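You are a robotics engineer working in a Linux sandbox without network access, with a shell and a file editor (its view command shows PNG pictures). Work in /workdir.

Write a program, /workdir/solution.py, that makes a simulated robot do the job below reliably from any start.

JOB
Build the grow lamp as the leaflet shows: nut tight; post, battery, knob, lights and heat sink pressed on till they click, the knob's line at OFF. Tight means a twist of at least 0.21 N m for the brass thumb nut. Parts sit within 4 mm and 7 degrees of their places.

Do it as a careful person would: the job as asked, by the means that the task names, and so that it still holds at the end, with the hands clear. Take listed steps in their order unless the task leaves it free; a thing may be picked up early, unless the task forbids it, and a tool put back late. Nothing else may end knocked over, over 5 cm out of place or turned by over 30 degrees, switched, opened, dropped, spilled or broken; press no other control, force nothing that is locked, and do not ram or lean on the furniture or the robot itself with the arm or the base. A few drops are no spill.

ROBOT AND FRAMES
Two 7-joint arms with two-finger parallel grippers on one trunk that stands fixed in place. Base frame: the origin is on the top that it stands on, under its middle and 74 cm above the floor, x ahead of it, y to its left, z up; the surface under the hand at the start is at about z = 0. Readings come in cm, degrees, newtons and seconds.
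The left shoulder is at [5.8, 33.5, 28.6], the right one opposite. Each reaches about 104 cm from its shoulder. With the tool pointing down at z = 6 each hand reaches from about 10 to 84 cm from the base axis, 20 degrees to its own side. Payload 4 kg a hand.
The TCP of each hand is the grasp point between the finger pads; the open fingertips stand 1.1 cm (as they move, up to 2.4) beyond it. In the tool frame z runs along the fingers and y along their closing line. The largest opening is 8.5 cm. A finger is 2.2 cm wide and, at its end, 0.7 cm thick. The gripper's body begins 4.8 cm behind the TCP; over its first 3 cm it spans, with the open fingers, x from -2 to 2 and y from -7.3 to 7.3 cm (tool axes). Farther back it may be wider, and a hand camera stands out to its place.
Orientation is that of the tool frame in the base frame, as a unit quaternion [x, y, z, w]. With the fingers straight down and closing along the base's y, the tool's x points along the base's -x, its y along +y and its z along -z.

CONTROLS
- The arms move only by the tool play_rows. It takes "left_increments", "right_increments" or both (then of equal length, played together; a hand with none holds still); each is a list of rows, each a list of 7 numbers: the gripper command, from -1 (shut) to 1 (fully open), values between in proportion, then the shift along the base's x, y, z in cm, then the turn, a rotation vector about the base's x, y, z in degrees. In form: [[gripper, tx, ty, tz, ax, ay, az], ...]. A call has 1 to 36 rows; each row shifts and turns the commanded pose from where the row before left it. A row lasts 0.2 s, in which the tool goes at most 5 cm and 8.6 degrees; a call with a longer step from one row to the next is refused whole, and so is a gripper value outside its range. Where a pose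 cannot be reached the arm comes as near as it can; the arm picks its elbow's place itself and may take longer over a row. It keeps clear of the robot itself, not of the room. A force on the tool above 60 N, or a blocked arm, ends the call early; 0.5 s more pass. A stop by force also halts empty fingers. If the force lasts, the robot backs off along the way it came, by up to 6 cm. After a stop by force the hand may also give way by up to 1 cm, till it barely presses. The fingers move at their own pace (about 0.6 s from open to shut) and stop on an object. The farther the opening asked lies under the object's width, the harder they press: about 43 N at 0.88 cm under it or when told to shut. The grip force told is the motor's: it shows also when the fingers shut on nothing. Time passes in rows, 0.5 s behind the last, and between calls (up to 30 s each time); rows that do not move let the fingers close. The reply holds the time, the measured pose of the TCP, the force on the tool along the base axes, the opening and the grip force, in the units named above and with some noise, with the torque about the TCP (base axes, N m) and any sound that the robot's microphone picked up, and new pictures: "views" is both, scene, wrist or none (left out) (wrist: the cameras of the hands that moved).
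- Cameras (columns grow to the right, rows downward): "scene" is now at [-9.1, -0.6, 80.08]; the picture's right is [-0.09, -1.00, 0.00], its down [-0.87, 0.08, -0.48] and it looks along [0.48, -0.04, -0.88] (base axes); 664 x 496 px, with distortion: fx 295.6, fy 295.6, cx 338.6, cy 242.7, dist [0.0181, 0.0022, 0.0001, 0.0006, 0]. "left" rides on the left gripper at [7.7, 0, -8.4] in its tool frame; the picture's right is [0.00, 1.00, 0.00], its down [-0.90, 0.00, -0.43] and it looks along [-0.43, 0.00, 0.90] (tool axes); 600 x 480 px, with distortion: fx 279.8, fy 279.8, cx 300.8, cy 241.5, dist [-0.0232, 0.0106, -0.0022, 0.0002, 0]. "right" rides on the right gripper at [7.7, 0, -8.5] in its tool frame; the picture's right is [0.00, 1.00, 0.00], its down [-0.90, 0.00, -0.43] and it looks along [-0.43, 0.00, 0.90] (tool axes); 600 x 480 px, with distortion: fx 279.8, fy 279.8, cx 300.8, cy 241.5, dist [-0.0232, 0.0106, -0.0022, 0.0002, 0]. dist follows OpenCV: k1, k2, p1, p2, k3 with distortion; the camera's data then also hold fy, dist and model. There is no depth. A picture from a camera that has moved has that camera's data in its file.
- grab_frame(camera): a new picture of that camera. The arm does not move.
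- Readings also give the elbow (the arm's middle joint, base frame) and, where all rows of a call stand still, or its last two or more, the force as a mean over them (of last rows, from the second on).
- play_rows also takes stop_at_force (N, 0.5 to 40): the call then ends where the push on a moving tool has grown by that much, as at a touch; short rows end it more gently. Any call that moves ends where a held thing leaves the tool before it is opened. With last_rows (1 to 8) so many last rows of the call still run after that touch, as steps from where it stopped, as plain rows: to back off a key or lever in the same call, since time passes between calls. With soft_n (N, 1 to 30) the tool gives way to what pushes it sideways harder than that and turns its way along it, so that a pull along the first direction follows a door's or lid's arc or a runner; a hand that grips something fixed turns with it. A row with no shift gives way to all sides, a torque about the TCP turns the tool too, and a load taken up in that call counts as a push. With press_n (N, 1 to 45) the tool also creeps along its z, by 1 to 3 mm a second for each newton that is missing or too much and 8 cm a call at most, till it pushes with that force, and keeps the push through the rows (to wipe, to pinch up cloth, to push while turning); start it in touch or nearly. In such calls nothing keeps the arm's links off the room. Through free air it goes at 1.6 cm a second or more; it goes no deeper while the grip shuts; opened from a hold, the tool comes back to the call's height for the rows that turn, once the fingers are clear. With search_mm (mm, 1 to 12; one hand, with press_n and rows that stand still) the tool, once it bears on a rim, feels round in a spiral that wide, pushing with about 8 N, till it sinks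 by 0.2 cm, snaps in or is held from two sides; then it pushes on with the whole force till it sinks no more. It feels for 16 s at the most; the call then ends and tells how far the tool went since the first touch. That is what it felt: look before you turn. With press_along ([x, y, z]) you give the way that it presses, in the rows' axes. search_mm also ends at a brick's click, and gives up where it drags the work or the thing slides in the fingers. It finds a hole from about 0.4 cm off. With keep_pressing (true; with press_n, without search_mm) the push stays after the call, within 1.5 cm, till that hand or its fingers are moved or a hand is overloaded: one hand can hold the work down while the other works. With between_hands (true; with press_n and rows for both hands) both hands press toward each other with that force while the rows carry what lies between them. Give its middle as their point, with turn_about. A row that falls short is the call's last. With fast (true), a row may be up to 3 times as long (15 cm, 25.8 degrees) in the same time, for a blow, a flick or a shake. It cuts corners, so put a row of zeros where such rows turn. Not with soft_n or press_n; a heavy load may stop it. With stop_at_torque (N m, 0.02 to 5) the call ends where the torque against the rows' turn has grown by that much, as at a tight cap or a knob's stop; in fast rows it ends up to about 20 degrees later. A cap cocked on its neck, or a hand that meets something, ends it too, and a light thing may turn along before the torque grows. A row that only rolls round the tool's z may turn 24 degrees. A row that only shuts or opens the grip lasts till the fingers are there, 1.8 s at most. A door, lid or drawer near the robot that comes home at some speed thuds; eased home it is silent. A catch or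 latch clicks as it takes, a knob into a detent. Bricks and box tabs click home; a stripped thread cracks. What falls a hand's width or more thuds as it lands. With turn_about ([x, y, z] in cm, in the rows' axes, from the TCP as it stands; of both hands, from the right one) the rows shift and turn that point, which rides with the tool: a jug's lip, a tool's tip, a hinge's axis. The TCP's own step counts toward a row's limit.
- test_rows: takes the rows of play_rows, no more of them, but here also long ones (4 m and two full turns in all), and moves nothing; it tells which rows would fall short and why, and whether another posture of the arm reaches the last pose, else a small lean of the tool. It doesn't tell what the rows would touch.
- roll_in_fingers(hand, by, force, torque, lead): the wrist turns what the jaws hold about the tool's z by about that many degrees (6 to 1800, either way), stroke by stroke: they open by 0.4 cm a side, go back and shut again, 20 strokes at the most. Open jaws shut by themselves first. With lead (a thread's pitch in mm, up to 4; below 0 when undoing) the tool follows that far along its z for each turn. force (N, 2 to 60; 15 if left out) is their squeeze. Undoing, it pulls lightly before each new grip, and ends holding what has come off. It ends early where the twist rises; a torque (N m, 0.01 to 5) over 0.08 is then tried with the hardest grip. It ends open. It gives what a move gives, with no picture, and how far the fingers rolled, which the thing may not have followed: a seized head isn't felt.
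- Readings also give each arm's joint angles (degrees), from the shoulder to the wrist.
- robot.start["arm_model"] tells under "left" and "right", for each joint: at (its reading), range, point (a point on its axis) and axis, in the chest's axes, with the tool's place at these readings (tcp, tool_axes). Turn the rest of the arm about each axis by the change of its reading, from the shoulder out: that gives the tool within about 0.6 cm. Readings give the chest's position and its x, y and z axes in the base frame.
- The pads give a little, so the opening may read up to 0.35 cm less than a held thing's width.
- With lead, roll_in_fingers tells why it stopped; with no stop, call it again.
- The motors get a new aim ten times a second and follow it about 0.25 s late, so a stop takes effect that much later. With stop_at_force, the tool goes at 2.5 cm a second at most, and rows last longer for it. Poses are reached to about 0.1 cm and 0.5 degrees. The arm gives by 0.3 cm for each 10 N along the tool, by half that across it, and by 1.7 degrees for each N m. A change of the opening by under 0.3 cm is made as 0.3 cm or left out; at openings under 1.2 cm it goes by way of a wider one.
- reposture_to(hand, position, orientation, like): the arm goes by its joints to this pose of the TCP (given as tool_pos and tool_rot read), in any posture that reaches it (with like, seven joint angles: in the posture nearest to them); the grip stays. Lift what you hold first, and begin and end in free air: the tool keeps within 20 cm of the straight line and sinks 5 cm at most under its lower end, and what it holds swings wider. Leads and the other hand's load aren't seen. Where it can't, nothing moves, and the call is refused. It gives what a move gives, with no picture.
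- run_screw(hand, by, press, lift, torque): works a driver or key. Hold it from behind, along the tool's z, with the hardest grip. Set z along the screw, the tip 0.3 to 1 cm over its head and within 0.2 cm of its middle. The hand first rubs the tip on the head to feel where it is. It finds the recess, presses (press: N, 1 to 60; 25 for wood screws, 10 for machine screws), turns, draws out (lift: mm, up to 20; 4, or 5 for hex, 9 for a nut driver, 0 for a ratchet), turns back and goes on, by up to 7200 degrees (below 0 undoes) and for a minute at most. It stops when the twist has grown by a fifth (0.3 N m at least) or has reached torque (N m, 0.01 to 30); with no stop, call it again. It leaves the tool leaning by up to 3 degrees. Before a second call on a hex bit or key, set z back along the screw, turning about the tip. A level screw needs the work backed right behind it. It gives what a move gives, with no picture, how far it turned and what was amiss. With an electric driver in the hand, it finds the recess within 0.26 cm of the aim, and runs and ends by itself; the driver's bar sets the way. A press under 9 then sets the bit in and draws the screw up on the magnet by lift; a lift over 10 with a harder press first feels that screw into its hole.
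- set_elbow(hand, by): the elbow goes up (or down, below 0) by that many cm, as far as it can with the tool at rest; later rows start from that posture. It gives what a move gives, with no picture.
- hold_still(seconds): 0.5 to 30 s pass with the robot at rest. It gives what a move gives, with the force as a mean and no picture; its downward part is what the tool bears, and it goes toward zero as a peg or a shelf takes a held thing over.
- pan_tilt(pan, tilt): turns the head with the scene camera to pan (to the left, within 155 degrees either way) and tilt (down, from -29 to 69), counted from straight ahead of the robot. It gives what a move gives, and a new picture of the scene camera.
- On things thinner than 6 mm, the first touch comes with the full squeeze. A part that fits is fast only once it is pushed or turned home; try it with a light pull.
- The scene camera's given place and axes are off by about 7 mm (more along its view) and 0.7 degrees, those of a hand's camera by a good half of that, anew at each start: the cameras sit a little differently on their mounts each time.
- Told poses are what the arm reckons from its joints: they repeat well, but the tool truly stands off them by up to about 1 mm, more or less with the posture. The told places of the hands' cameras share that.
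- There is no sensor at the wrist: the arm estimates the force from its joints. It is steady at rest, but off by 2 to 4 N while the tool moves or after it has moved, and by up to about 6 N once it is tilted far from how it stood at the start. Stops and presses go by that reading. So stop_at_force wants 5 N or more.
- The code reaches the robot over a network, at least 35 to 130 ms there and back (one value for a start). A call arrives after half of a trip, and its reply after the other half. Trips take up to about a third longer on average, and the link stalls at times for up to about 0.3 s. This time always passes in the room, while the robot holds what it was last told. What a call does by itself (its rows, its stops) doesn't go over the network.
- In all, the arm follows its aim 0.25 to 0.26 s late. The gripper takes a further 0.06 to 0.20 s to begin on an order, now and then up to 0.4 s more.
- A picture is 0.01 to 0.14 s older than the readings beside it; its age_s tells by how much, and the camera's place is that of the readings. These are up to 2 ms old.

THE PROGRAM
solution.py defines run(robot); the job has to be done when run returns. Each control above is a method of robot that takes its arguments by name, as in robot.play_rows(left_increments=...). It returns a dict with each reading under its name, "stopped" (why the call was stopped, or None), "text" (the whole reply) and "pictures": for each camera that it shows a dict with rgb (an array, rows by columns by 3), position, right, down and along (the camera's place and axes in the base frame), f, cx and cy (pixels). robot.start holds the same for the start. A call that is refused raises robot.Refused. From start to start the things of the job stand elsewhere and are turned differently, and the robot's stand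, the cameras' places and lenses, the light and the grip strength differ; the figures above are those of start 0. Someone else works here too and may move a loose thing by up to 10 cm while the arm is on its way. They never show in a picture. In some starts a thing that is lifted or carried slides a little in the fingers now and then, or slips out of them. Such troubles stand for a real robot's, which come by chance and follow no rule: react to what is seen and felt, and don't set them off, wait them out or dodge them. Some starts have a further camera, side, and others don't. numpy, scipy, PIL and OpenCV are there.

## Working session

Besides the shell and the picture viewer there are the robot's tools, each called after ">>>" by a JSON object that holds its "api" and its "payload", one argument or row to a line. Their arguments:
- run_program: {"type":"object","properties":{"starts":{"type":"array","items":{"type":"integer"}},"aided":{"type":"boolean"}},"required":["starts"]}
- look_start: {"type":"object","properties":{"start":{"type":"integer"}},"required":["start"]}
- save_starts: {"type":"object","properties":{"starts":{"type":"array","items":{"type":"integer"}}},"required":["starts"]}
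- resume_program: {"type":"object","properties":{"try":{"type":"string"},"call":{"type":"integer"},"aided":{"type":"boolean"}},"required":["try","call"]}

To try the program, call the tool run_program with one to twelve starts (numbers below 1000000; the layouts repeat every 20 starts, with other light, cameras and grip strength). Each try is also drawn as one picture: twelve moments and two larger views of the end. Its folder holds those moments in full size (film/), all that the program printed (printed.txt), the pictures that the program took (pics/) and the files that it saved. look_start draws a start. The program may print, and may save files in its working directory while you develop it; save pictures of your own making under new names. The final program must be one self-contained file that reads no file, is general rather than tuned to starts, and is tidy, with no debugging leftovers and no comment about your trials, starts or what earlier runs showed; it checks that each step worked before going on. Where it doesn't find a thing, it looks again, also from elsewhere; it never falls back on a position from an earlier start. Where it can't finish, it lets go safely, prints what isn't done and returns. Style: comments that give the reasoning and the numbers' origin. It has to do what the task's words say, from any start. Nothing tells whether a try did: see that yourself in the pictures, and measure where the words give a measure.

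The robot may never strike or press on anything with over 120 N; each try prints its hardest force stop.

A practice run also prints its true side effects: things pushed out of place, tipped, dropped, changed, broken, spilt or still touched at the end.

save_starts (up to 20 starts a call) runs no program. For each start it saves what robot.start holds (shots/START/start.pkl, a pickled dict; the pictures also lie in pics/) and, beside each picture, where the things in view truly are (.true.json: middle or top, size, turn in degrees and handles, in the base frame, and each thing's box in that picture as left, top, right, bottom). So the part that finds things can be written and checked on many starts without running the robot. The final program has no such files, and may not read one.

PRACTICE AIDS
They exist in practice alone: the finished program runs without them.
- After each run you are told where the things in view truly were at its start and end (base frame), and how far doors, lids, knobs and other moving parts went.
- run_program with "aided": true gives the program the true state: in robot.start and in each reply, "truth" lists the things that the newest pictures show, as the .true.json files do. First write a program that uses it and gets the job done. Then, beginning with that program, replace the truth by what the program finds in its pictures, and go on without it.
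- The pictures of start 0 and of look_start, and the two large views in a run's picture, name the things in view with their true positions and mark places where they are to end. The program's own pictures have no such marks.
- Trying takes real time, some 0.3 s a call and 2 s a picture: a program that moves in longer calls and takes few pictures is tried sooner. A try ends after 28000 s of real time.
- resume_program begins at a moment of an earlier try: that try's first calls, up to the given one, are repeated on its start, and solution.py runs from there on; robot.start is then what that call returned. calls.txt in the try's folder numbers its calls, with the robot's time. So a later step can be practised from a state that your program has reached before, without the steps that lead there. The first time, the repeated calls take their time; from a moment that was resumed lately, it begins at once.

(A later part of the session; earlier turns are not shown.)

```bash
cd /workdir; ls; wc -l src/*; ls runs | tail -20
```

```text
__pycache__
dev
mk.sh
pics
runs
shots
solution.py
src
src_ctx10a
src_ctx10b
src_ctx11a
src_ctx12a
src_ctx4
src_ctx6a
src_ctx7a
src_ctx7b
src_ctx9a
start0
view
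    11 src/00_head.py
   243 src/10_geometry.py
    45 src/20_shapes.py
   234 src/25_kit.py
   326 src/30_vision.py
   267 src/35_search.py
   209 src/50_arm.py
   153 src/60_scene.py
   211 src/70_plan.py
   673 src/80_job.py
  2372 total
043_start209
043_start210
043_start211
043_start212
044_start211
045_start211
046_start91
046_start92
046_start93
046_start94
047_start100
047_start101
047_start102
047_start208
047_start211
047_start95
047_start96
047_start97
047_start98
047_start99
```

```bash
cd /workdir; cat src/80_job*
```

```text
# ---------------------------------------------------------------- the job

SURE = 0.42         # true fits score 0.5 to 0.9, chance fits mostly under 0.35,
CLEAR = 0.65        # and fits of the right thing in a wrong pose up to 0.6
# How far a thing may be from where it was last seen (three shifts, three turns):
STANDING = [0.3, 0.3, 0.03, 0.15, 0.15, 2]          # squarely on its support,
LEANING = [0.3, 0.3, 0.3, 3, 3, 3]                  # on or against something else,
HELD = [0.08, 0.06, 0.02, 0.15, 0.3, 1]             # fast in the fingers (tool axes)
TRAY_OF = {name: 'grey tray' if name in ('head', 'heat sink') or 'light' in name else 'yellow tray' for name in KINDS}


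class Builder:
    """Works with one arm at a time while the other waits at the table's side."""

    def __init__(self, robot):
        self.robot, self.scene = robot, Scene()
        self.arms = [Arm(robot, 'right'), Arm(robot, 'left')]
        self.parked = set()
        self.grips, self.failed = [], []        # tried in this try at a step, and in earlier ones
        self.shifts = []                        # the ways that the part has been pushed or drawn
        self.clicks_before, self.pokes, self.detours, self.fell = 0, 0, 0, False        # of the step in hand

    # ---- moving

    def obstacles(self, *but):
        return [TABLE, TRUNK] + self.scene.others(*but)

    def park(self, arm):
        if arm not in self.parked:
            self.route(arm, arm.rest)
            self.parked.add(arm)

    def travel(self, arm, T):
        for other in self.arms:
            if other is not arm:
                self.park(other)
        self.parked.discard(arm)
        self.route(arm, T)

    def route(self, arm, T):
        if slant(T) > STEEPEST + 10 or arm.leeway(T) < -5:
            raise Setback('the arm cannot hold it that way')
        obstacles = self.scene.others() + [TABLE]
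        for attempt in range(3):
            if not self.creep(arm, in_the_open(arm, arm.order, obstacles)):
                continue
            if attempt or abs(arm.joints[2]) > 50 and arm.order[2, 3] > OVERHEAD - 1:
                # The elbow has wandered, and a joint may be at its end: mend that high up.
                arm.move([shifted(arm.order, max(OVERHEAD + 3 - arm.order[2, 3], 0) * Z)])
                self.feel(arm)
                arm.repose()
            walls = [TRUNK] + [hand_at(other.order, OPEN) for other in self.arms if other is not arm]
            if arm.move(plan_route(arm, in_the_open(arm, T, obstacles), obstacles, walls), 3.0 if arm.held else 4.5):
                if self.creep(arm, T):
                    return
                break
            met = arm.reply['stopped']
            arm.move(arm.trail[:-4:-1])
            self.feel(arm)
            if met:
                break
        raise Setback('the arm did not get there')

    def creep(self, arm, T):
        """Goes slowly, and only till it touches anything, as it must beside the lamp's head."""
        there = not apart(arm.order, T, 1.5, 10) or arm.move([T], 1.0, stop_at_force=12)
        self.feel(arm)
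        return there

    def feel(self, arm):
        """Checks that what the hand holds is still between its fingers."""
        if arm.held and arm.width < arm.held_width - 0.5:
            raise Setback('it slipped out of the fingers')

    # ---- seeing

    def note_blockers(self, views):
        """Tells the views which known things may hide others."""
        for view in views:
            view.blockers = self.scene.others() + ([view.arm.held] if view.arm.held else [])

    def look_at(self, arm, target, twists, heights=()):
        """A view of the target for each twist: from the first of the heights at which the hand
        is well above everything, or else from overhead."""
        views = []
        for twist in twists:
            low = [(cost, T) for cost, T in (plan_view(arm, target, twist, height) for height in heights)
                   if cost < 2 and not any(way_clear(hand_at(T, width), self.obstacles(), Z, 2) for width in (0, OPEN))]
            cost, T = low[0] if low else plan_view(arm, target, twist)
            if cost < np.inf:
                self.travel(arm, T)
                views.append(arm.look())
        return views

    def sweep(self, arm, turned=0):
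        """Views of the middle of the table from all round, then of the arm's own side."""
        views = self.look_at(arm, MIDDLE, np.array([-125, -45, 45, 125]) + turned)
        for x, y, twist in ((31, 24, 50), (28, 33, 0), (31, 45, -40)):
            views += self.look_at(arm, np.array([x, -y * arm.sign, 0.0]), [twist + turned])
        return views

    def guesses(self, name, views, centre, reach, rests=None, fallen=False):
        """Where the views suggest that a thing is, within reach of the centre, best first."""
        self.note_blockers(views)
        return search(KINDS[name], views, self.scene.ground(name, centre, reach, fallen), rests, fallen)

    def accept(self, name, guesses):
        """Notes the best of the guesses, if it is good enough."""
        best = max(guesses, key=score_of, default=None)
        if best and best.score > SURE:
            self.scene.put(name, best)
            self.scene.put(name, self.scene.rested(name))
            return True
        return False

    def find(self, name, views, *where):
        return self.accept(name, self.guesses(name, views, *where))

    def survey(self):
        """Calibrates both cameras, and finds everything on the table."""
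        missing = set(KINDS)
        for turned in (0, 20, -20):
            views = [view for arm in self.arms for view in self.sweep(arm, turned)]
            if 'foot' not in missing or self.find_foot(views):
                missing = self.take_stock(views, missing - {'foot'})
            if not missing:
                break
        for name in ('foot', 'post'):       # the hands must not go low among unseen tall things
            if name in missing:
                raise Lost(f'the {name} is nowhere to be seen')
        for arm in self.arms[::-1]:
            self.calibrate_near(arm, [view for view in views if view.arm is arm])

    def find_foot(self, views):
        """Finds the foot, and by it the cameras' true places."""
        sweeps = {arm: [view for view in views if view.arm is arm] for arm in self.arms}
        for arm in self.arms:
            balance(arm, sweeps[arm])
        found = search(KINDS['foot'], [view for sweep in sweeps.values() for view in sweep[:4]],
                       self.scene.ground('foot', MIDDLE, 26))
        if found and all(calibrate(arm, found[0], sweeps[arm]) > 0.5 for arm in self.arms):
            self.scene.put('foot', appraise(found[0], views, [0.5, 0.5, 0.02, 0.02, 0.02, 2]))
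        return 'foot' in self.scene.things

    def take_stock(self, views, sought):
        """Searches the views for those things.  Gives the ones that are missing still."""
        missing = {name for name, centre in (('yellow tray', (32, 27)), ('grey tray', (32, -33)), ('leaflet', (52, -4)))
                   if name in sought and not self.find(name, views, centre, 20)}
        if 'leaflet' in missing:        # it is taken to stand as near as the trays leave room for
            self.scene.put('leaflet', Body(KINDS['leaflet'].shape, frame((46, -4, 0), turn(-90 * Z))))
        for knower in (self.scene, *self.arms):
            knower.corner = self.scene.things['leaflet'].pose[:2, 3] + CORNER
        # Large parts first, so that no piece of one is taken for a small part, and the
        # knob before the white light, from which only its line tells it.
        for name in sorted(STEP_OF, key=lambda name: -round(KINDS[name].shape.radius)):
            tray, places = self.scene.things.get(TRAY_OF[name]), []
            if tray and name in STANDS:
                places.append((apply(tray.pose, (*STANDS[name], 0)), 1.5, [UPRIGHT]))
            if tray:
                places.append((middle_of(tray), 24))
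            if name in sought and not any(self.find(name, views, *place) for place in places + [(MIDDLE, 65)]):
                missing.add(name)
        return missing

    def close_views(self, arm):
        """Two views of the foot from opposite sides, and from as near as the work will be."""
        views = []
        for twists in ((-90, -60, -120, -30), (90, 120, 60, 30))[::1 if arm.twist(arm.order) < 0 else -1]:
            poses = (plan_view(arm, self.scene.things['foot'].pose[:3, 3], twist, height)[1]
                     for height in (9, 13) for twist in twists)
            T = next((T for T in poses if pose_cost(arm, T, (OPEN,), self.obstacles()) < 2), None)
            if T is not None:
                self.travel(arm, T)
                views.append(arm.look())
        return views

    def calibrate_near(self, arm, views):
        """From one height a shift of the camera looks much like a turn of it: close views of
        the foot tell them apart, if it still stands where the sweep's views show it."""
        for _ in range(3):
            near = self.close_views(arm)
            if not near:
                return
            if self.follow('foot', near):
                foot = self.scene.things['foot']
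                before = appraise(on_table(foot), views, STANDING)
                if before.score > SURE and not apart(before.pose, foot.pose, 0.7, 3):
                    calibrate(arm, before, views + near)
                    return
            else:
                self.locate('foot', arm)
            views = self.sweep(arm)

    def look_round(self, centre, arm=None, heights=()):
        """Three views of a place from above."""
        arm = arm or min(self.arms, key=lambda arm: plan_view(arm, centre, 0)[0] + 0.5 * (arm in self.parked))
        return self.look_at(arm, centre, (-90, 0, 90) if arm.twist(arm.order) < 0 else (90, 0, -90), heights)

    def track_down(self, name, views, centre, reach):
        """Finds a thing that may have fallen.  From overhead a small part is only some 25 pixels
        wide, so its likeliest places are looked at again from half as far."""
        guesses, places, near = self.guesses(name, views, centre, reach, fallen=name in STEP_OF), [], []
        if KINDS[name].shape.radius > 3.5:
            return self.accept(name, guesses)
        for guess in guesses:
            place = middle_of(guess)
            if guess.score > 0.3 and len(places) < 3 and all(np.linalg.norm(place - other) > 3 for other in places):
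                places.append(place)
                self.scene.put(name, guess)
                near += self.guesses(name, self.look_round(place, heights=(9, 13, 18)), place, 3, fallen=True)[:1]
                if near and near[-1].score > CLEAR:
                    break
        return self.accept(name, near)

    def locate(self, name, arm=None):
        """Finds a thing that isn't where it was: near by first, then all over the table."""
        last = self.scene.things.get(name)
        if last:
            centre = middle_of(last)
            if name in STEP_OF and self.scene.seated(name, 2) and self.follow(name, self.look_round(centre, arm)):
                return
            if self.track_down(name, self.look_round(centre * [1, 1, 0], arm), centre, 22):
                return
        for turned in (10, -20):
            views = [view for arm in ([arm] if arm else self.arms) for view in self.sweep(arm, turned)]
            if self.track_down(name, views, MIDDLE, 65):
                return
        raise Lost(f'the {name} is nowhere to be seen')

    def follow(self, name, views):
        """Fits a thing anew from where it was.  Gives whether it is there still."""
        self.note_blockers(views)
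        last, fixed = self.scene.rested(name), name == 'foot' or name in self.scene.built
        body = refit(last, views, (STANDING,) if fixed else (STANDING, LEANING))
        # Which way up a part lies can be told only if most of it is in sight.
        plain = any(view.shows(apply(body.pose, body.shape.corners), body) for view in views)
        if plain and name == 'nut':
            body = max(body, appraise(rolled(last, 180), views, STANDING), key=score_of)
        if plain and self.fell and not fixed and body.score < CLEAR:
            other = tumbled(KINDS[name], body, views)
            body = other if other.score > max(CLEAR, 1.15 * body.score + 0.04) else body
        if body.score > SURE:
            self.scene.put(name, body)
        return body.score > SURE

    def follow_held(self, arm, views):
        """Measures how the part lies in the fingers.  One camera tells its depth and tilt
        less well than the table did on which it stood, so these stand unless it has slid:
        that is downward.  Only a long part also swings, and the saucer rocks on its rim."""
        self.feel(arm)
        self.note_blockers(views)
        held, down = arm.held, -views[-1].tool[2, :3] * [1, 0, 1]
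        long = held.shape.radius > 5
        tilts = (5, 5) if held.shape is KINDS['saucer'].shape else (0.3, 3 if long else 0.5)
        slid = [0.1 + 0.3 * abs(down[0]), 0.06, 0.1 + 0.3 * abs(down[2]), *tilts, 2]
        best = refit(held, views, (HELD, slid))
        if best.score < max(SURE, 0.7 * held.score):
            pivot = frame(Z * (fingertip(arm.width) - 0.5))
            for drop, tilt in itertools.product((0, 0.5, 1.0, 1.5), (0, -7, 7, -15, 15, -25, 25) if long else (0,)):
                T = shifted(pivot @ frame(R=turn(tilt * Y)) @ inverse(pivot) @ held.pose, drop * down)
                other = appraise(Body(held.shape, T, True), views, slid)
                if other.score > 1.15 * best.score + 0.04:
                    best = other
        if best.score > 0.3:
            arm.held = best

    # ---- taking and leaving

    def resting_poses(self, name, part, rests):
        """Poses in which a part may be left, for each free place, nearest first: one in easy
        reach, with room for the hand."""
        shape, obstacles, room = part.shape, self.obstacles(name), Shape().prism(O, 5.5, 0.15, 30, edges='')
        turns = [turn(yaw * Z) @ turn(rest) for rest in rests for yaw in range(0, 360, 20)]
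        given = []
        for p in sorted(self.scene.ground(name, MIDDLE, 42)(3.0), key=lambda p: np.linalg.norm(p - middle_of(part))):
            if (16 < p[0] < 46 and p[2] < DECK and all(np.linalg.norm(p - other) > 8 for other in given)
                    and any(arm.leeway(frame(p + 3 * Z, DOWN)) > 4 for arm in self.arms)
                    and crowding(Body(room, frame(p)), obstacles) < np.inf):
                poses = [laid(shape, R, p) for R in turns]
                poses = [T for T in poses if not way_clear(Body(shape, shifted(T, 1.2 * Z)), obstacles, Z, 1.0)]
                if poses:
                    given.append(p)
                    yield poses

    def choose(self, step):
        """A plan to seat the part, or to leave it somewhere from where that is easier, or None
        if no grip reaches it; and whether it is the first of these."""
< truncated lines 290-361 >
...al), 2 * Z))
        self.follow_held(arm, [arm.look()])
        T = self.tool_for(arm, step, T, goal)
        arm.move([shifted(T, 1.5 * Z), shifted(T, 0.3 * Z)], 1.0, stop_at_force=12)
        self.touch_down(arm, 6)
        part = Body(arm.held.shape, frame(arm.pose[:3, 3], T[:3, :3]) @ arm.held.pose)
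        self.scene.put(step.part, settled(part) if goal[2, 2] > 0.8 else part)
        self.let_go(arm, arm.width + 1.6)

    def put_away(self, arm, step):
        """Leaves the held part at a free place, upright if the grip allows it.  If it has
        slid up past the fingertips, it falls the last few millimetres."""
        part, options = Body(arm.held.shape, arm.pose @ arm.held.pose), []
        R = DOWN @ arm.held.pose[:3, :3]        # near the table it can be tilted only about the closing line
        rests = [turn_of(turn((tilt - heading(R[[2, 0], 2])) * Y) @ R) for tilt in (0, 90, 180, 270)]
        for goals in self.resting_poses(step.part, part, rests):
            for goal in goals:
                T = goal @ inverse(arm.held.pose)
                fall = max(lowest(Body(part.shape, goal)) + 0.1 - lowest(hand_at(T, arm.width)), 0)
                goal, T = shifted(goal, fall * Z), shifted(T, fall * Z)
                cost = pose_cost(arm, T, (arm.width, arm.width + 1.6), self.obstacles()) + 3 * (1 - goal[2, 2] + fall)
                options += [(cost, goal, T)] * bool(cost < np.inf)
            if any(cost < 8 for cost, _, _ in options):
                break
        if not options:
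            raise Lost('there is no place to leave it')
        self.set_down(arm, step.unmarked, *min(options, key=lambda option: option[0])[1:])

    # ---- fitting a part

    def tool_for(self, arm, step, near, goal=None):
        """The tool's pose that brings the held part to the goal (its seat, if none is
        given), closest to the given one."""
        goal, held = self.scene.seat(step) if goal is None else goal, near @ arm.held.pose
        if step.period:
            goal = min((goal @ spin for spin in step.spins), key=lambda T: np.linalg.norm(offset(held, T)[3:]))
        else:
            goal = frame(goal[:3, 3], turn_onto(held[:3, 2], goal[:3, 2]) @ held[:3, :3])
        return goal @ inverse(arm.held.pose)

    def line_up(self, arm, step, T):
        """Brings the held part over its seat, by pictures that show both.  The first is
        taken from the side, as the part may hide the seat from above."""
        hover, views = (step.entry + 0.9) * Z, []
        for _ in range(7):
            T = self.tool_for(arm, step, T)
            if not views:
                asides = [shifted(T, hover + Z + side * T[:3, 1]) for side in (3.5, -3.5, 0)]
                self.travel(arm, min(asides, key=lambda P: arm.strain(P) + 3 * (P is asides[2])
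                                     + way_clear(hand_at(P, arm.width), self.obstacles(), Z, 1)))
            else:
                arm.move([shifted(T, hover + 0.5 * Z)] * (len(views) == 1) + [shifted(T, hover)], 1.5)
            views.append(arm.look())
            self.follow_held(arm, views[-2:])
            if not self.follow(step.on, views):
                self.locate('foot', arm)
                views = []
                continue
            T = self.tool_for(arm, step, T)
            if len(views) > 1 and not apart(views[-1].tool @ arm.held.pose, shifted(T, hover) @ arm.held.pose,
                                            0.05 + 0.05 * len(views), 1.5):
                return T
        raise Setback(f'it does not come over its seat on the {step.on}')

    def bear_down(self, arm, force):
        """Presses down till the tool sinks no more."""
        for _ in range(4):
            z = arm.pose[2, 3]
            arm.press(force)
            if z - arm.pose[2, 3] < 0.25 or arm.reply['stopped']:
                break
        self.feel(arm)

    def touch_down(self, arm, force):
        """The same from free air, where a slanting tool may feel up to 6 N already."""
        self.bear_down(arm, force + np.clip(arm.upward_force - 1, 0, 5))

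    def insert(self, arm, step, T):
        """Lowers the part into its seat with a light push."""
        for _ in range(2):
            T = self.line_up(arm, step, T)
            arm.move([shifted(T, (step.entry + 0.15) * Z)], 1.0, stop_at_force=15)
            self.touch_down(arm, 8)
            if arm.pose[2, 3] - T[2, 3] > step.lodged and not self.clicked():
                arm.press(12, search_mm=3)
                arm.yield_to_sides()
                self.bear_down(arm, 10)
            height = arm.pose[2, 3] - T[2, 3]
            if height < step.lodged or self.clicked():
                if height > step.proud + 0.25 and not step.clicks:
                    self.bear_down(arm, 16)
                return
            arm.move([arm.pose, shifted(arm.pose, (step.entry + 1) * Z)], 1.0)
        raise Setback('it does not go in')

    def clicked(self):
        return sum(arm.clicks for arm in self.arms) > self.clicks_before

    def press_home(self, arm, forces):
        for force in forces:
            if not self.clicked():
                arm.press(force)

    def lay_finger(self, arm, T, force):
        """Brings the shut fingertips down on what lies at T."""
        arm.opening = 0
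        self.travel(arm, backed(T, 2.5))
        arm.move([shifted(T, 0.4 * Z)], 1.0, stop_at_force=force + 2)
        self.touch_down(arm, force)

    def poke(self, name):
        """Presses a part home with the shut fingertips, which can't slide on it as a grip does."""
        body = self.scene.things[name]
        top = apply(body.pose, (0, 0, body.shape.corners[:, 2].max()))
        arm, T = plan_poke(sorted(self.arms, key=lambda arm: arm in self.parked), top + 0.2 * Z, self.obstacles(name))
        self.pokes += 1
        if arm is None:
            raise Setback('no finger reaches it')
        self.lay_finger(arm, T, 10)
        self.press_home(arm, (22, 32, 40, 45))
        for _ in range(2):      # the force is read up to 4 N high, and a tight fit takes 45: add 5 N at a time
            if not self.clicked():
                arm.shove(5 * GIVE)
        arm.move([arm.pose, backed(arm.pose, STANDOFF)], 3.0)

    def shift(self, name):
        """Moves a part that no grip reaches into the open, with the shut fingertips."""
        arm, T, way, pushing = plan_shift(sorted(self.arms, key=lambda arm: arm in self.parked),
                                          self.scene.things[name], self.obstacles(name), self.shifts)
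        self.shifts.append(way)
        if pushing:
            arm.opening = 0
            self.travel(arm, backed(T, STANDOFF))
            arm.move([T], 1.0, stop_at_force=7)
        else:
            self.lay_finger(arm, T, min(4 + 2 * len(self.shifts), 10))
        arm.move([shifted(arm.order, way)], 0.4, stop_at_force=15)
        clear = shifted(arm.pose, -0.1 * way)
        arm.move([arm.pose, clear, backed(clear, STANDOFF)], 2.0)
        arm.opening, self.fell = OPEN, True
        self.locate(name)

    def tighten(self, arm):
        """Spins the nut down its 1.25 mm thread, six turns in all.  Asks for 0.35 N m, well
        over the 0.21 that count as tight, and well under the 0.6 at which the pads slip."""
        arm.held = None
        for torque in (0.35,) * 4 + (0.27,):
            z = arm.pose[2, 3]
            stopped = arm.take(self.robot.roll_in_fingers(
                hand=arm.side, by=1080, force=15, torque=torque, lead=1.25))['stopped']
            if stopped or arm.pose[2, 3] > z + 0.1:
                break
        arm.order, arm.opening = arm.pose, arm.width
        return 'twist' in (stopped or '')

    def release(self, arm, step):
        """Lets go of a part in its seat, and makes it fast if the grip can.  Gives whether it is."""
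        name, width = step.part, arm.held_width
        if step.clicks and slant(arm.pose) < 25:
            # Above some 30 N a part slides in the fingers; on the post they bear on its collar.
            self.press_home(arm, (18, 28, 38, 45) if width < 1.5 else (18, 28))
        self.feel(arm)
        self.scene.put(name, Body(arm.held.shape, self.tool_for(arm, step, arm.pose) @ arm.held.pose))
        fast = self.tighten(arm) if name == 'nut' else self.clicked() or not step.clicks
        self.let_go(arm, width + 1.3)
        return fast

    def inspect(self, step):
        """Checks in pictures that a part sits in its seat; if it isn't there, finds it."""
        arm = next(arm for arm in self.arms if arm not in self.parked)
        for look in range(3):
            views = self.look_round(self.scene.seat(step)[:3, 3], arm) if look else [arm.look()]
            there, seen = self.follow(step.on, views), self.follow(step.part, views)
            if seen and self.scene.seated(step.part, 0.35):
                return
            if look and (there or seen):
                break
            if look == 1:       # the lamp has been moved, and the part may have gone with it
                self.locate('foot', arm)
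                self.scene.put(step.part, Body(KINDS[step.part].shape, self.scene.seat(step)))
        if not seen:
            self.locate(step.part)
        raise Setback('it does not sit in its seat')

    def turn_in_seat(self, step):
        """Takes a part again without lifting it, to tighten the nut or to set the knob."""
        part = self.scene.things[step.part]
        goals = [self.scene.seat(step) @ spin for spin in step.spins]
        plan = plan_move(self.arms, step, part, goals, self.obstacles(step.part), self.failed, (0,))
        if not plan:
            raise Setback('no grip reaches it')
        if not self.grip(plan):
            return False
        if step.period:
            arm = plan.arm
            arm.move([frame(arm.order[:3, 3], self.tool_for(arm, step, arm.order)[:3, :3])])
        return self.release(plan.arm, step)

    def mount(self, step):
        """One try at a step.  Gives True when the part is in its seat and fast."""
        name = step.part
        if name not in self.scene.things:
            self.locate(name)
        in_seat = self.scene.seated(name, step.lodged)
        if not in_seat or not (name == 'nut' or self.clicked() or step.clicks and self.pokes < 2):
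            self.clicks_before, self.pokes = sum(arm.clicks for arm in self.arms), 0
            plan, direct = self.choose(step)
            if plan is None:
                self.shift(name)
            if plan is None or not self.grip(plan):
                return False
            arm = plan.arm
            arm.move([shifted(arm.order, 1.0 * Z)], 1.0)
            self.follow_held(arm, [arm.look()])
            if not direct:
                self.set_down(arm, plan.step, plan.goal, plan.goal @ plan.grasp)
                self.detours += 1
                return False
            self.insert(arm, step, plan.goal @ plan.grasp)
            fast = self.release(arm, step)
        elif name == 'nut' or name == 'knob' and self.clicked():
            fast = self.turn_in_seat(step)
        else:
            fast = False
        if step.clicks and not self.clicked():
            self.poke(name)
        self.inspect(step)
        if not (fast or self.clicked()):
            if name == 'battery':       # its top and bottom look alike, but it clicks only the right way up
                self.scene.put(name, rolled(self.scene.things[name], 180))
            raise Setback('it is not fast')
        if name == 'knob' and abs(self.scene.misfit(name)[3]) > 3:      # read to 2 degrees, and 7 are allowed
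            raise Setback('its line is not at OFF')
        return True

    def recover(self, step):
        """After a setback: nothing in the hands, and the part's place known."""
        for arm in self.arms:
            if arm.held and arm.width > arm.held_width - 0.5:
                self.put_away(arm, step)
            elif arm.held:
                self.scene.put(step.part, Body(arm.held.shape, arm.pose @ arm.held.pose))
                arm.held, self.fell = None, True
                arm.move([arm.pose, shifted(arm.pose, 3 * Z)])
                arm.opening = OPEN
                self.locate(step.part)

    def complete(self, step):
        """Tries a step till it is done."""
        self.failed, self.shifts, self.pokes, self.detours, self.fell = [], [], 0, 0, False
        self.clicks_before, losses = sum(arm.clicks for arm in self.arms), 0
        for _ in range(16):
            self.grips = []
            try:
                self.recover(step)
                if self.mount(step):
                    return self.scene.built.append(step.part)
            except (Setback, self.robot.Refused) as setback:
                print(f'{step.part}: {setback}')
                self.failed += self.grips
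                losses += isinstance(setback, Lost)
                if losses > 1:
                    break
        raise Setback(f'the {step.part} could not be put on')

    def check_saucer(self):
        """The saucer only lies in its ring, with 0.2 cm of play: what fell may have knocked it out."""
        step = STEP_OF['saucer']
        views = self.look_round(self.scene.seat(step)[:3, 3])
        self.follow('foot', views)
        self.scene.built.remove('saucer')
        if self.follow('saucer', views) and self.scene.seated('saucer', 0.25) and self.scene.misfit('saucer')[0] < 0.3:
            self.scene.built.append('saucer')
        else:
            self.complete(step)

    def build(self):
        self.survey()
        for step in STEPS:
            self.complete(step)
            if self.fell and step.part != 'saucer':
                self.check_saucer()

    def finish(self):
        """Leaves both hands empty and clear of the work."""
        for arm in sorted(self.arms, key=lambda arm: not arm.held):
            try:
                if arm.held:
                    self.give_up(arm)
                self.park(arm)
            except (Setback, self.robot.Refused) as trouble:
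                print(f'The {arm.side} arm is not parked: {trouble}.')

    def give_up(self, arm):
        """Lets go of a part for good: at a free place, or else on whatever is under it."""
        try:
            self.put_away(arm, next(step for step in STEPS if KINDS[step.part].shape is arm.held.shape))
        except (Setback, self.robot.Refused):
            if arm.width > arm.held_width - 0.5:
                depth = min(lowest(mover) for mover in movers(arm, arm.order))
                arm.move([shifted(arm.order, -depth * Z)], 0.5, stop_at_force=7)
            self.let_go(arm, arm.width + 1.6)


def run(robot):
    builder = Builder(robot)
    try:
        builder.build()
    except (Setback, robot.Refused) as trouble:
        print(f'Stopped: {trouble}.')
    builder.finish()
    missing = [step.part for step in STEPS if step.part not in builder.scene.built]
    print('Not done: ' + ', '.join(missing) if missing else 'The lamp is built.')
```

```bash
cd /workdir; sed -n 286,365p src/80_job*; cat mk.sh; cat dev/resume.py
```

```text
    def choose(self, step):
        """A plan to seat the part, or to leave it somewhere from where that is easier, or None
        if no grip reaches it; and whether it is the first of these."""
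        part, obstacles = self.scene.things[step.part], self.obstacles(step.part)
        upright, overturned = part.pose[2, 2] > 0.7, part.pose[2, 2] < -0.5
        goals = [shifted(self.scene.seat(step), step.proud * Z) @ spin for spin in step.spins]
        plan = None
        if upright or step.part != 'knob':          # a lying knob doesn't show its line
            leans = (0,) if step.part == 'nut' else LEANS       # the wrist must spin the nut about its axis
            plan = plan_move(self.arms, step, part, goals, obstacles, self.failed, leans)
        # A part goes in best from an upright grip, but the post would hardly stand on the table.
        if plan and (upright and (plan.cost < 6.5 or self.detours) or step.part == 'post' or self.detours > 3):
            return plan, True
        # One grip turns a part by a quarter.  So one that is overturned, or lies with its top
        # side hemmed in, is first laid on its edge with that side open to the next grip.
        stand, awkward = ATILT if step.part in SQUAT and not upright else (UPRIGHT,), []
        for rests in [stand] if upright else [ON_EDGE, (UPSIDE_DOWN,)] if overturned else [stand, ON_EDGE]:
            for goals in itertools.islice(self.resting_poses(step.part, part, rests), 10 if rests is ON_EDGE else 4):
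                if rests is ON_EDGE:
                    goals = [goal for goal in goals if open_to_grip(self.arms, step, goal, obstacles)]
                detour = goals and plan_move(self.arms, step.unmarked, part, goals, obstacles, self.failed)
                if detour and (not plan or detour.cost < plan.cost + 2 if upright else detour.cost < 8.5 or self.detours):
                    return detour, False
                awkward += [detour] * bool(detour)
        return (plan, True) if plan else (min(awkward, key=lambda detour: detour.cost, default=None), False)

    def grip(self, plan):
        """Shuts the fingers on the part.  Gives False if it lies too differently for the plan."""
        arm, name, things = plan.arm, plan.step.part, self.scene.things
        planned = things[name].pose
        arm.opening = min(plan.opening, OPEN)
        self.grips.append((arm, planned @ plan.grasp))
        self.travel(arm, backed(planned @ plan.grasp, STANDOFF))
        views = [arm.look()]
        if not self.follow(name, views):
            self.locate(name)
            raise Setback('it is not in sight where it was')
        seen = things[name].pose
        if not plan.step.period:        # a round part may be taken at any heading
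            seen = frame(seen[:3, 3], turn_onto(planned[:3, 2], seen[:3, 2]) @ planned[:3, :3])
        T = seen @ plan.grasp
        if apart(planned @ plan.grasp, T, 0.7, 12) or arm.leeway(T) < -0.5:
            return False
        if not arm.move([backed(T, STANDOFF), T], 1.0, stop_at_force=10):
            arm.move([backed(arm.order, 0.2)])
        views.append(arm.look())
        there = self.follow(name, views[1:]) and self.follow(name, views)
        held = inverse(views[1].tool) @ things[name].pose
        aim_error = apply(held, plan.hold.middle) - apply(inverse(plan.grasp), plan.hold.middle)
        if not there or np.abs(aim_error).max() > 0.45 or angle_between(held[:3, 2], plan.grasp[2, :3]) > 20:
            arm.move([backed(arm.order, STANDOFF)], 2.0)
            self.locate(name)
            raise Setback('it is not between the fingers')
        if np.abs(aim_error[:2]).max() > 0.08:
            aim_error[2] = 0
            arm.move([shifted(arm.order, arm.order[:3, :3] @ aim_error)])
            held = shifted(held, -aim_error)
        arm.fingers(0)
        if not -0.4 < arm.width - plan.hold.width < 0.25:
            self.let_go(arm, plan.opening)
            self.locate(name)
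            raise Setback('the fingers missed it')
        held = shifted(held, -apply(held, plan.hold.middle)[1] * Y)
        arm.held, arm.held_width = squared(Body(things.pop(name).shape, held, True), Y), arm.width
        return True

    def let_go(self, arm, opening):
        arm.fingers(opening)
        arm.held = None
        # The first row takes back what a press has left of its push.
        arm.move([arm.pose, backed(arm.pose, 1.0), backed(arm.pose, STANDOFF)], 2.5)

    def set_down(self, arm, step, goal, T):
        """Leaves the held part at the goal, with the tool at about T."""
        self.travel(arm, shifted(self.tool_for(arm, step, T, goal), 2 * Z))
        self.follow_held(arm, [arm.look()])
        T = self.tool_for(arm, step, T, goal)
        arm.move([shifted(T, 1.5 * Z), shifted(T, 0.3 * Z)], 1.0, stop_at_force=12)
        self.touch_down(arm, 6)
#!/bin/sh
cd /workdir; if [ "$1" = final ]; then cat src/*.py > solution.py; else cat src/*.py dev/hook.py $1 > solution.py; fi; python3 -m py_compile solution.py

# ==== resume (development only): rebuilds the builder at a logged moment and completes one step
import glob as _gl, re as _re
def _true_pose(name, t):
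    R = turn(t['yaw'] * Z); p = np.r_[t['centre'][:2], t['foot_top_z'][0]]
    if name == 'head': p = p - 7.425 * R[:, 0]
    if name == 'leaflet': p = p - 9.65 * R[:, 1]
    return frame(p, R)
def _run(robot):
    now = robot.start; best = None
    for run, n, name in _pk.load(open('/workdir/dev/resume.pkl', 'rb')):
        L = _pk.load(open(f'/workdir/runs/{run}/log.pkl', 'rb'))
        d = sum(np.linalg.norm(np.subtract(L[n][2][s + '_tool_pos'], now[s + '_tool_pos'])) for s in ('left', 'right'))
        if best is None or d < best[0]: best = (d, run, n, name, L)
    d, run, n, name, L = best; _w('RESUME', run, n, name, d)
    robot.start = L[0][2]; b = Builder(robot); REC = _pk.load(open(f'/workdir/runs/{run}/rec.pkl', 'rb')); txt = open(f'/workdir/runs/{run}/log.txt').read()
    for m, k, r in L[:n + 1]:
        for t in r.get('truth') or []: _ST['truth'][t['name']] = t; _ST['stamp'][t['name']] = -1
    for k, tn in _TN.items(): b.scene.things[k] = Body(KINDS[k].shape, _true_pose(k, _ST['truth'][tn]))
    for kn in (b.scene, *b.arms): kn.corner = b.scene.things['leaflet'].pose[:2, 3] + CORNER
    for a in b.arms:
        r = [r for r in REC if r['side'] == a.side][-1]; a.correction, a.told_mount, a.mounts_read = r['corr'], r['mount'], 20
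        a.gains = np.float32(_re.search(r'gains %s \[(.*?)\]' % a.side, txt)[1].split()); a.reply = now; a.order = a.pose
        if not apart(a.pose, a.rest, 2, 10): b.parked.add(a)
    for st in STEPS:
        if st.part == name: break
        b.scene.built.append(st.part)
    recover = b.recover
    def first(step): b.recover = recover; b.fell = True; b.locate(name)
    b.recover = first
    try: b.complete(st); print('The lamp: step done')
    except Setback as e: print('Not done', e)
```

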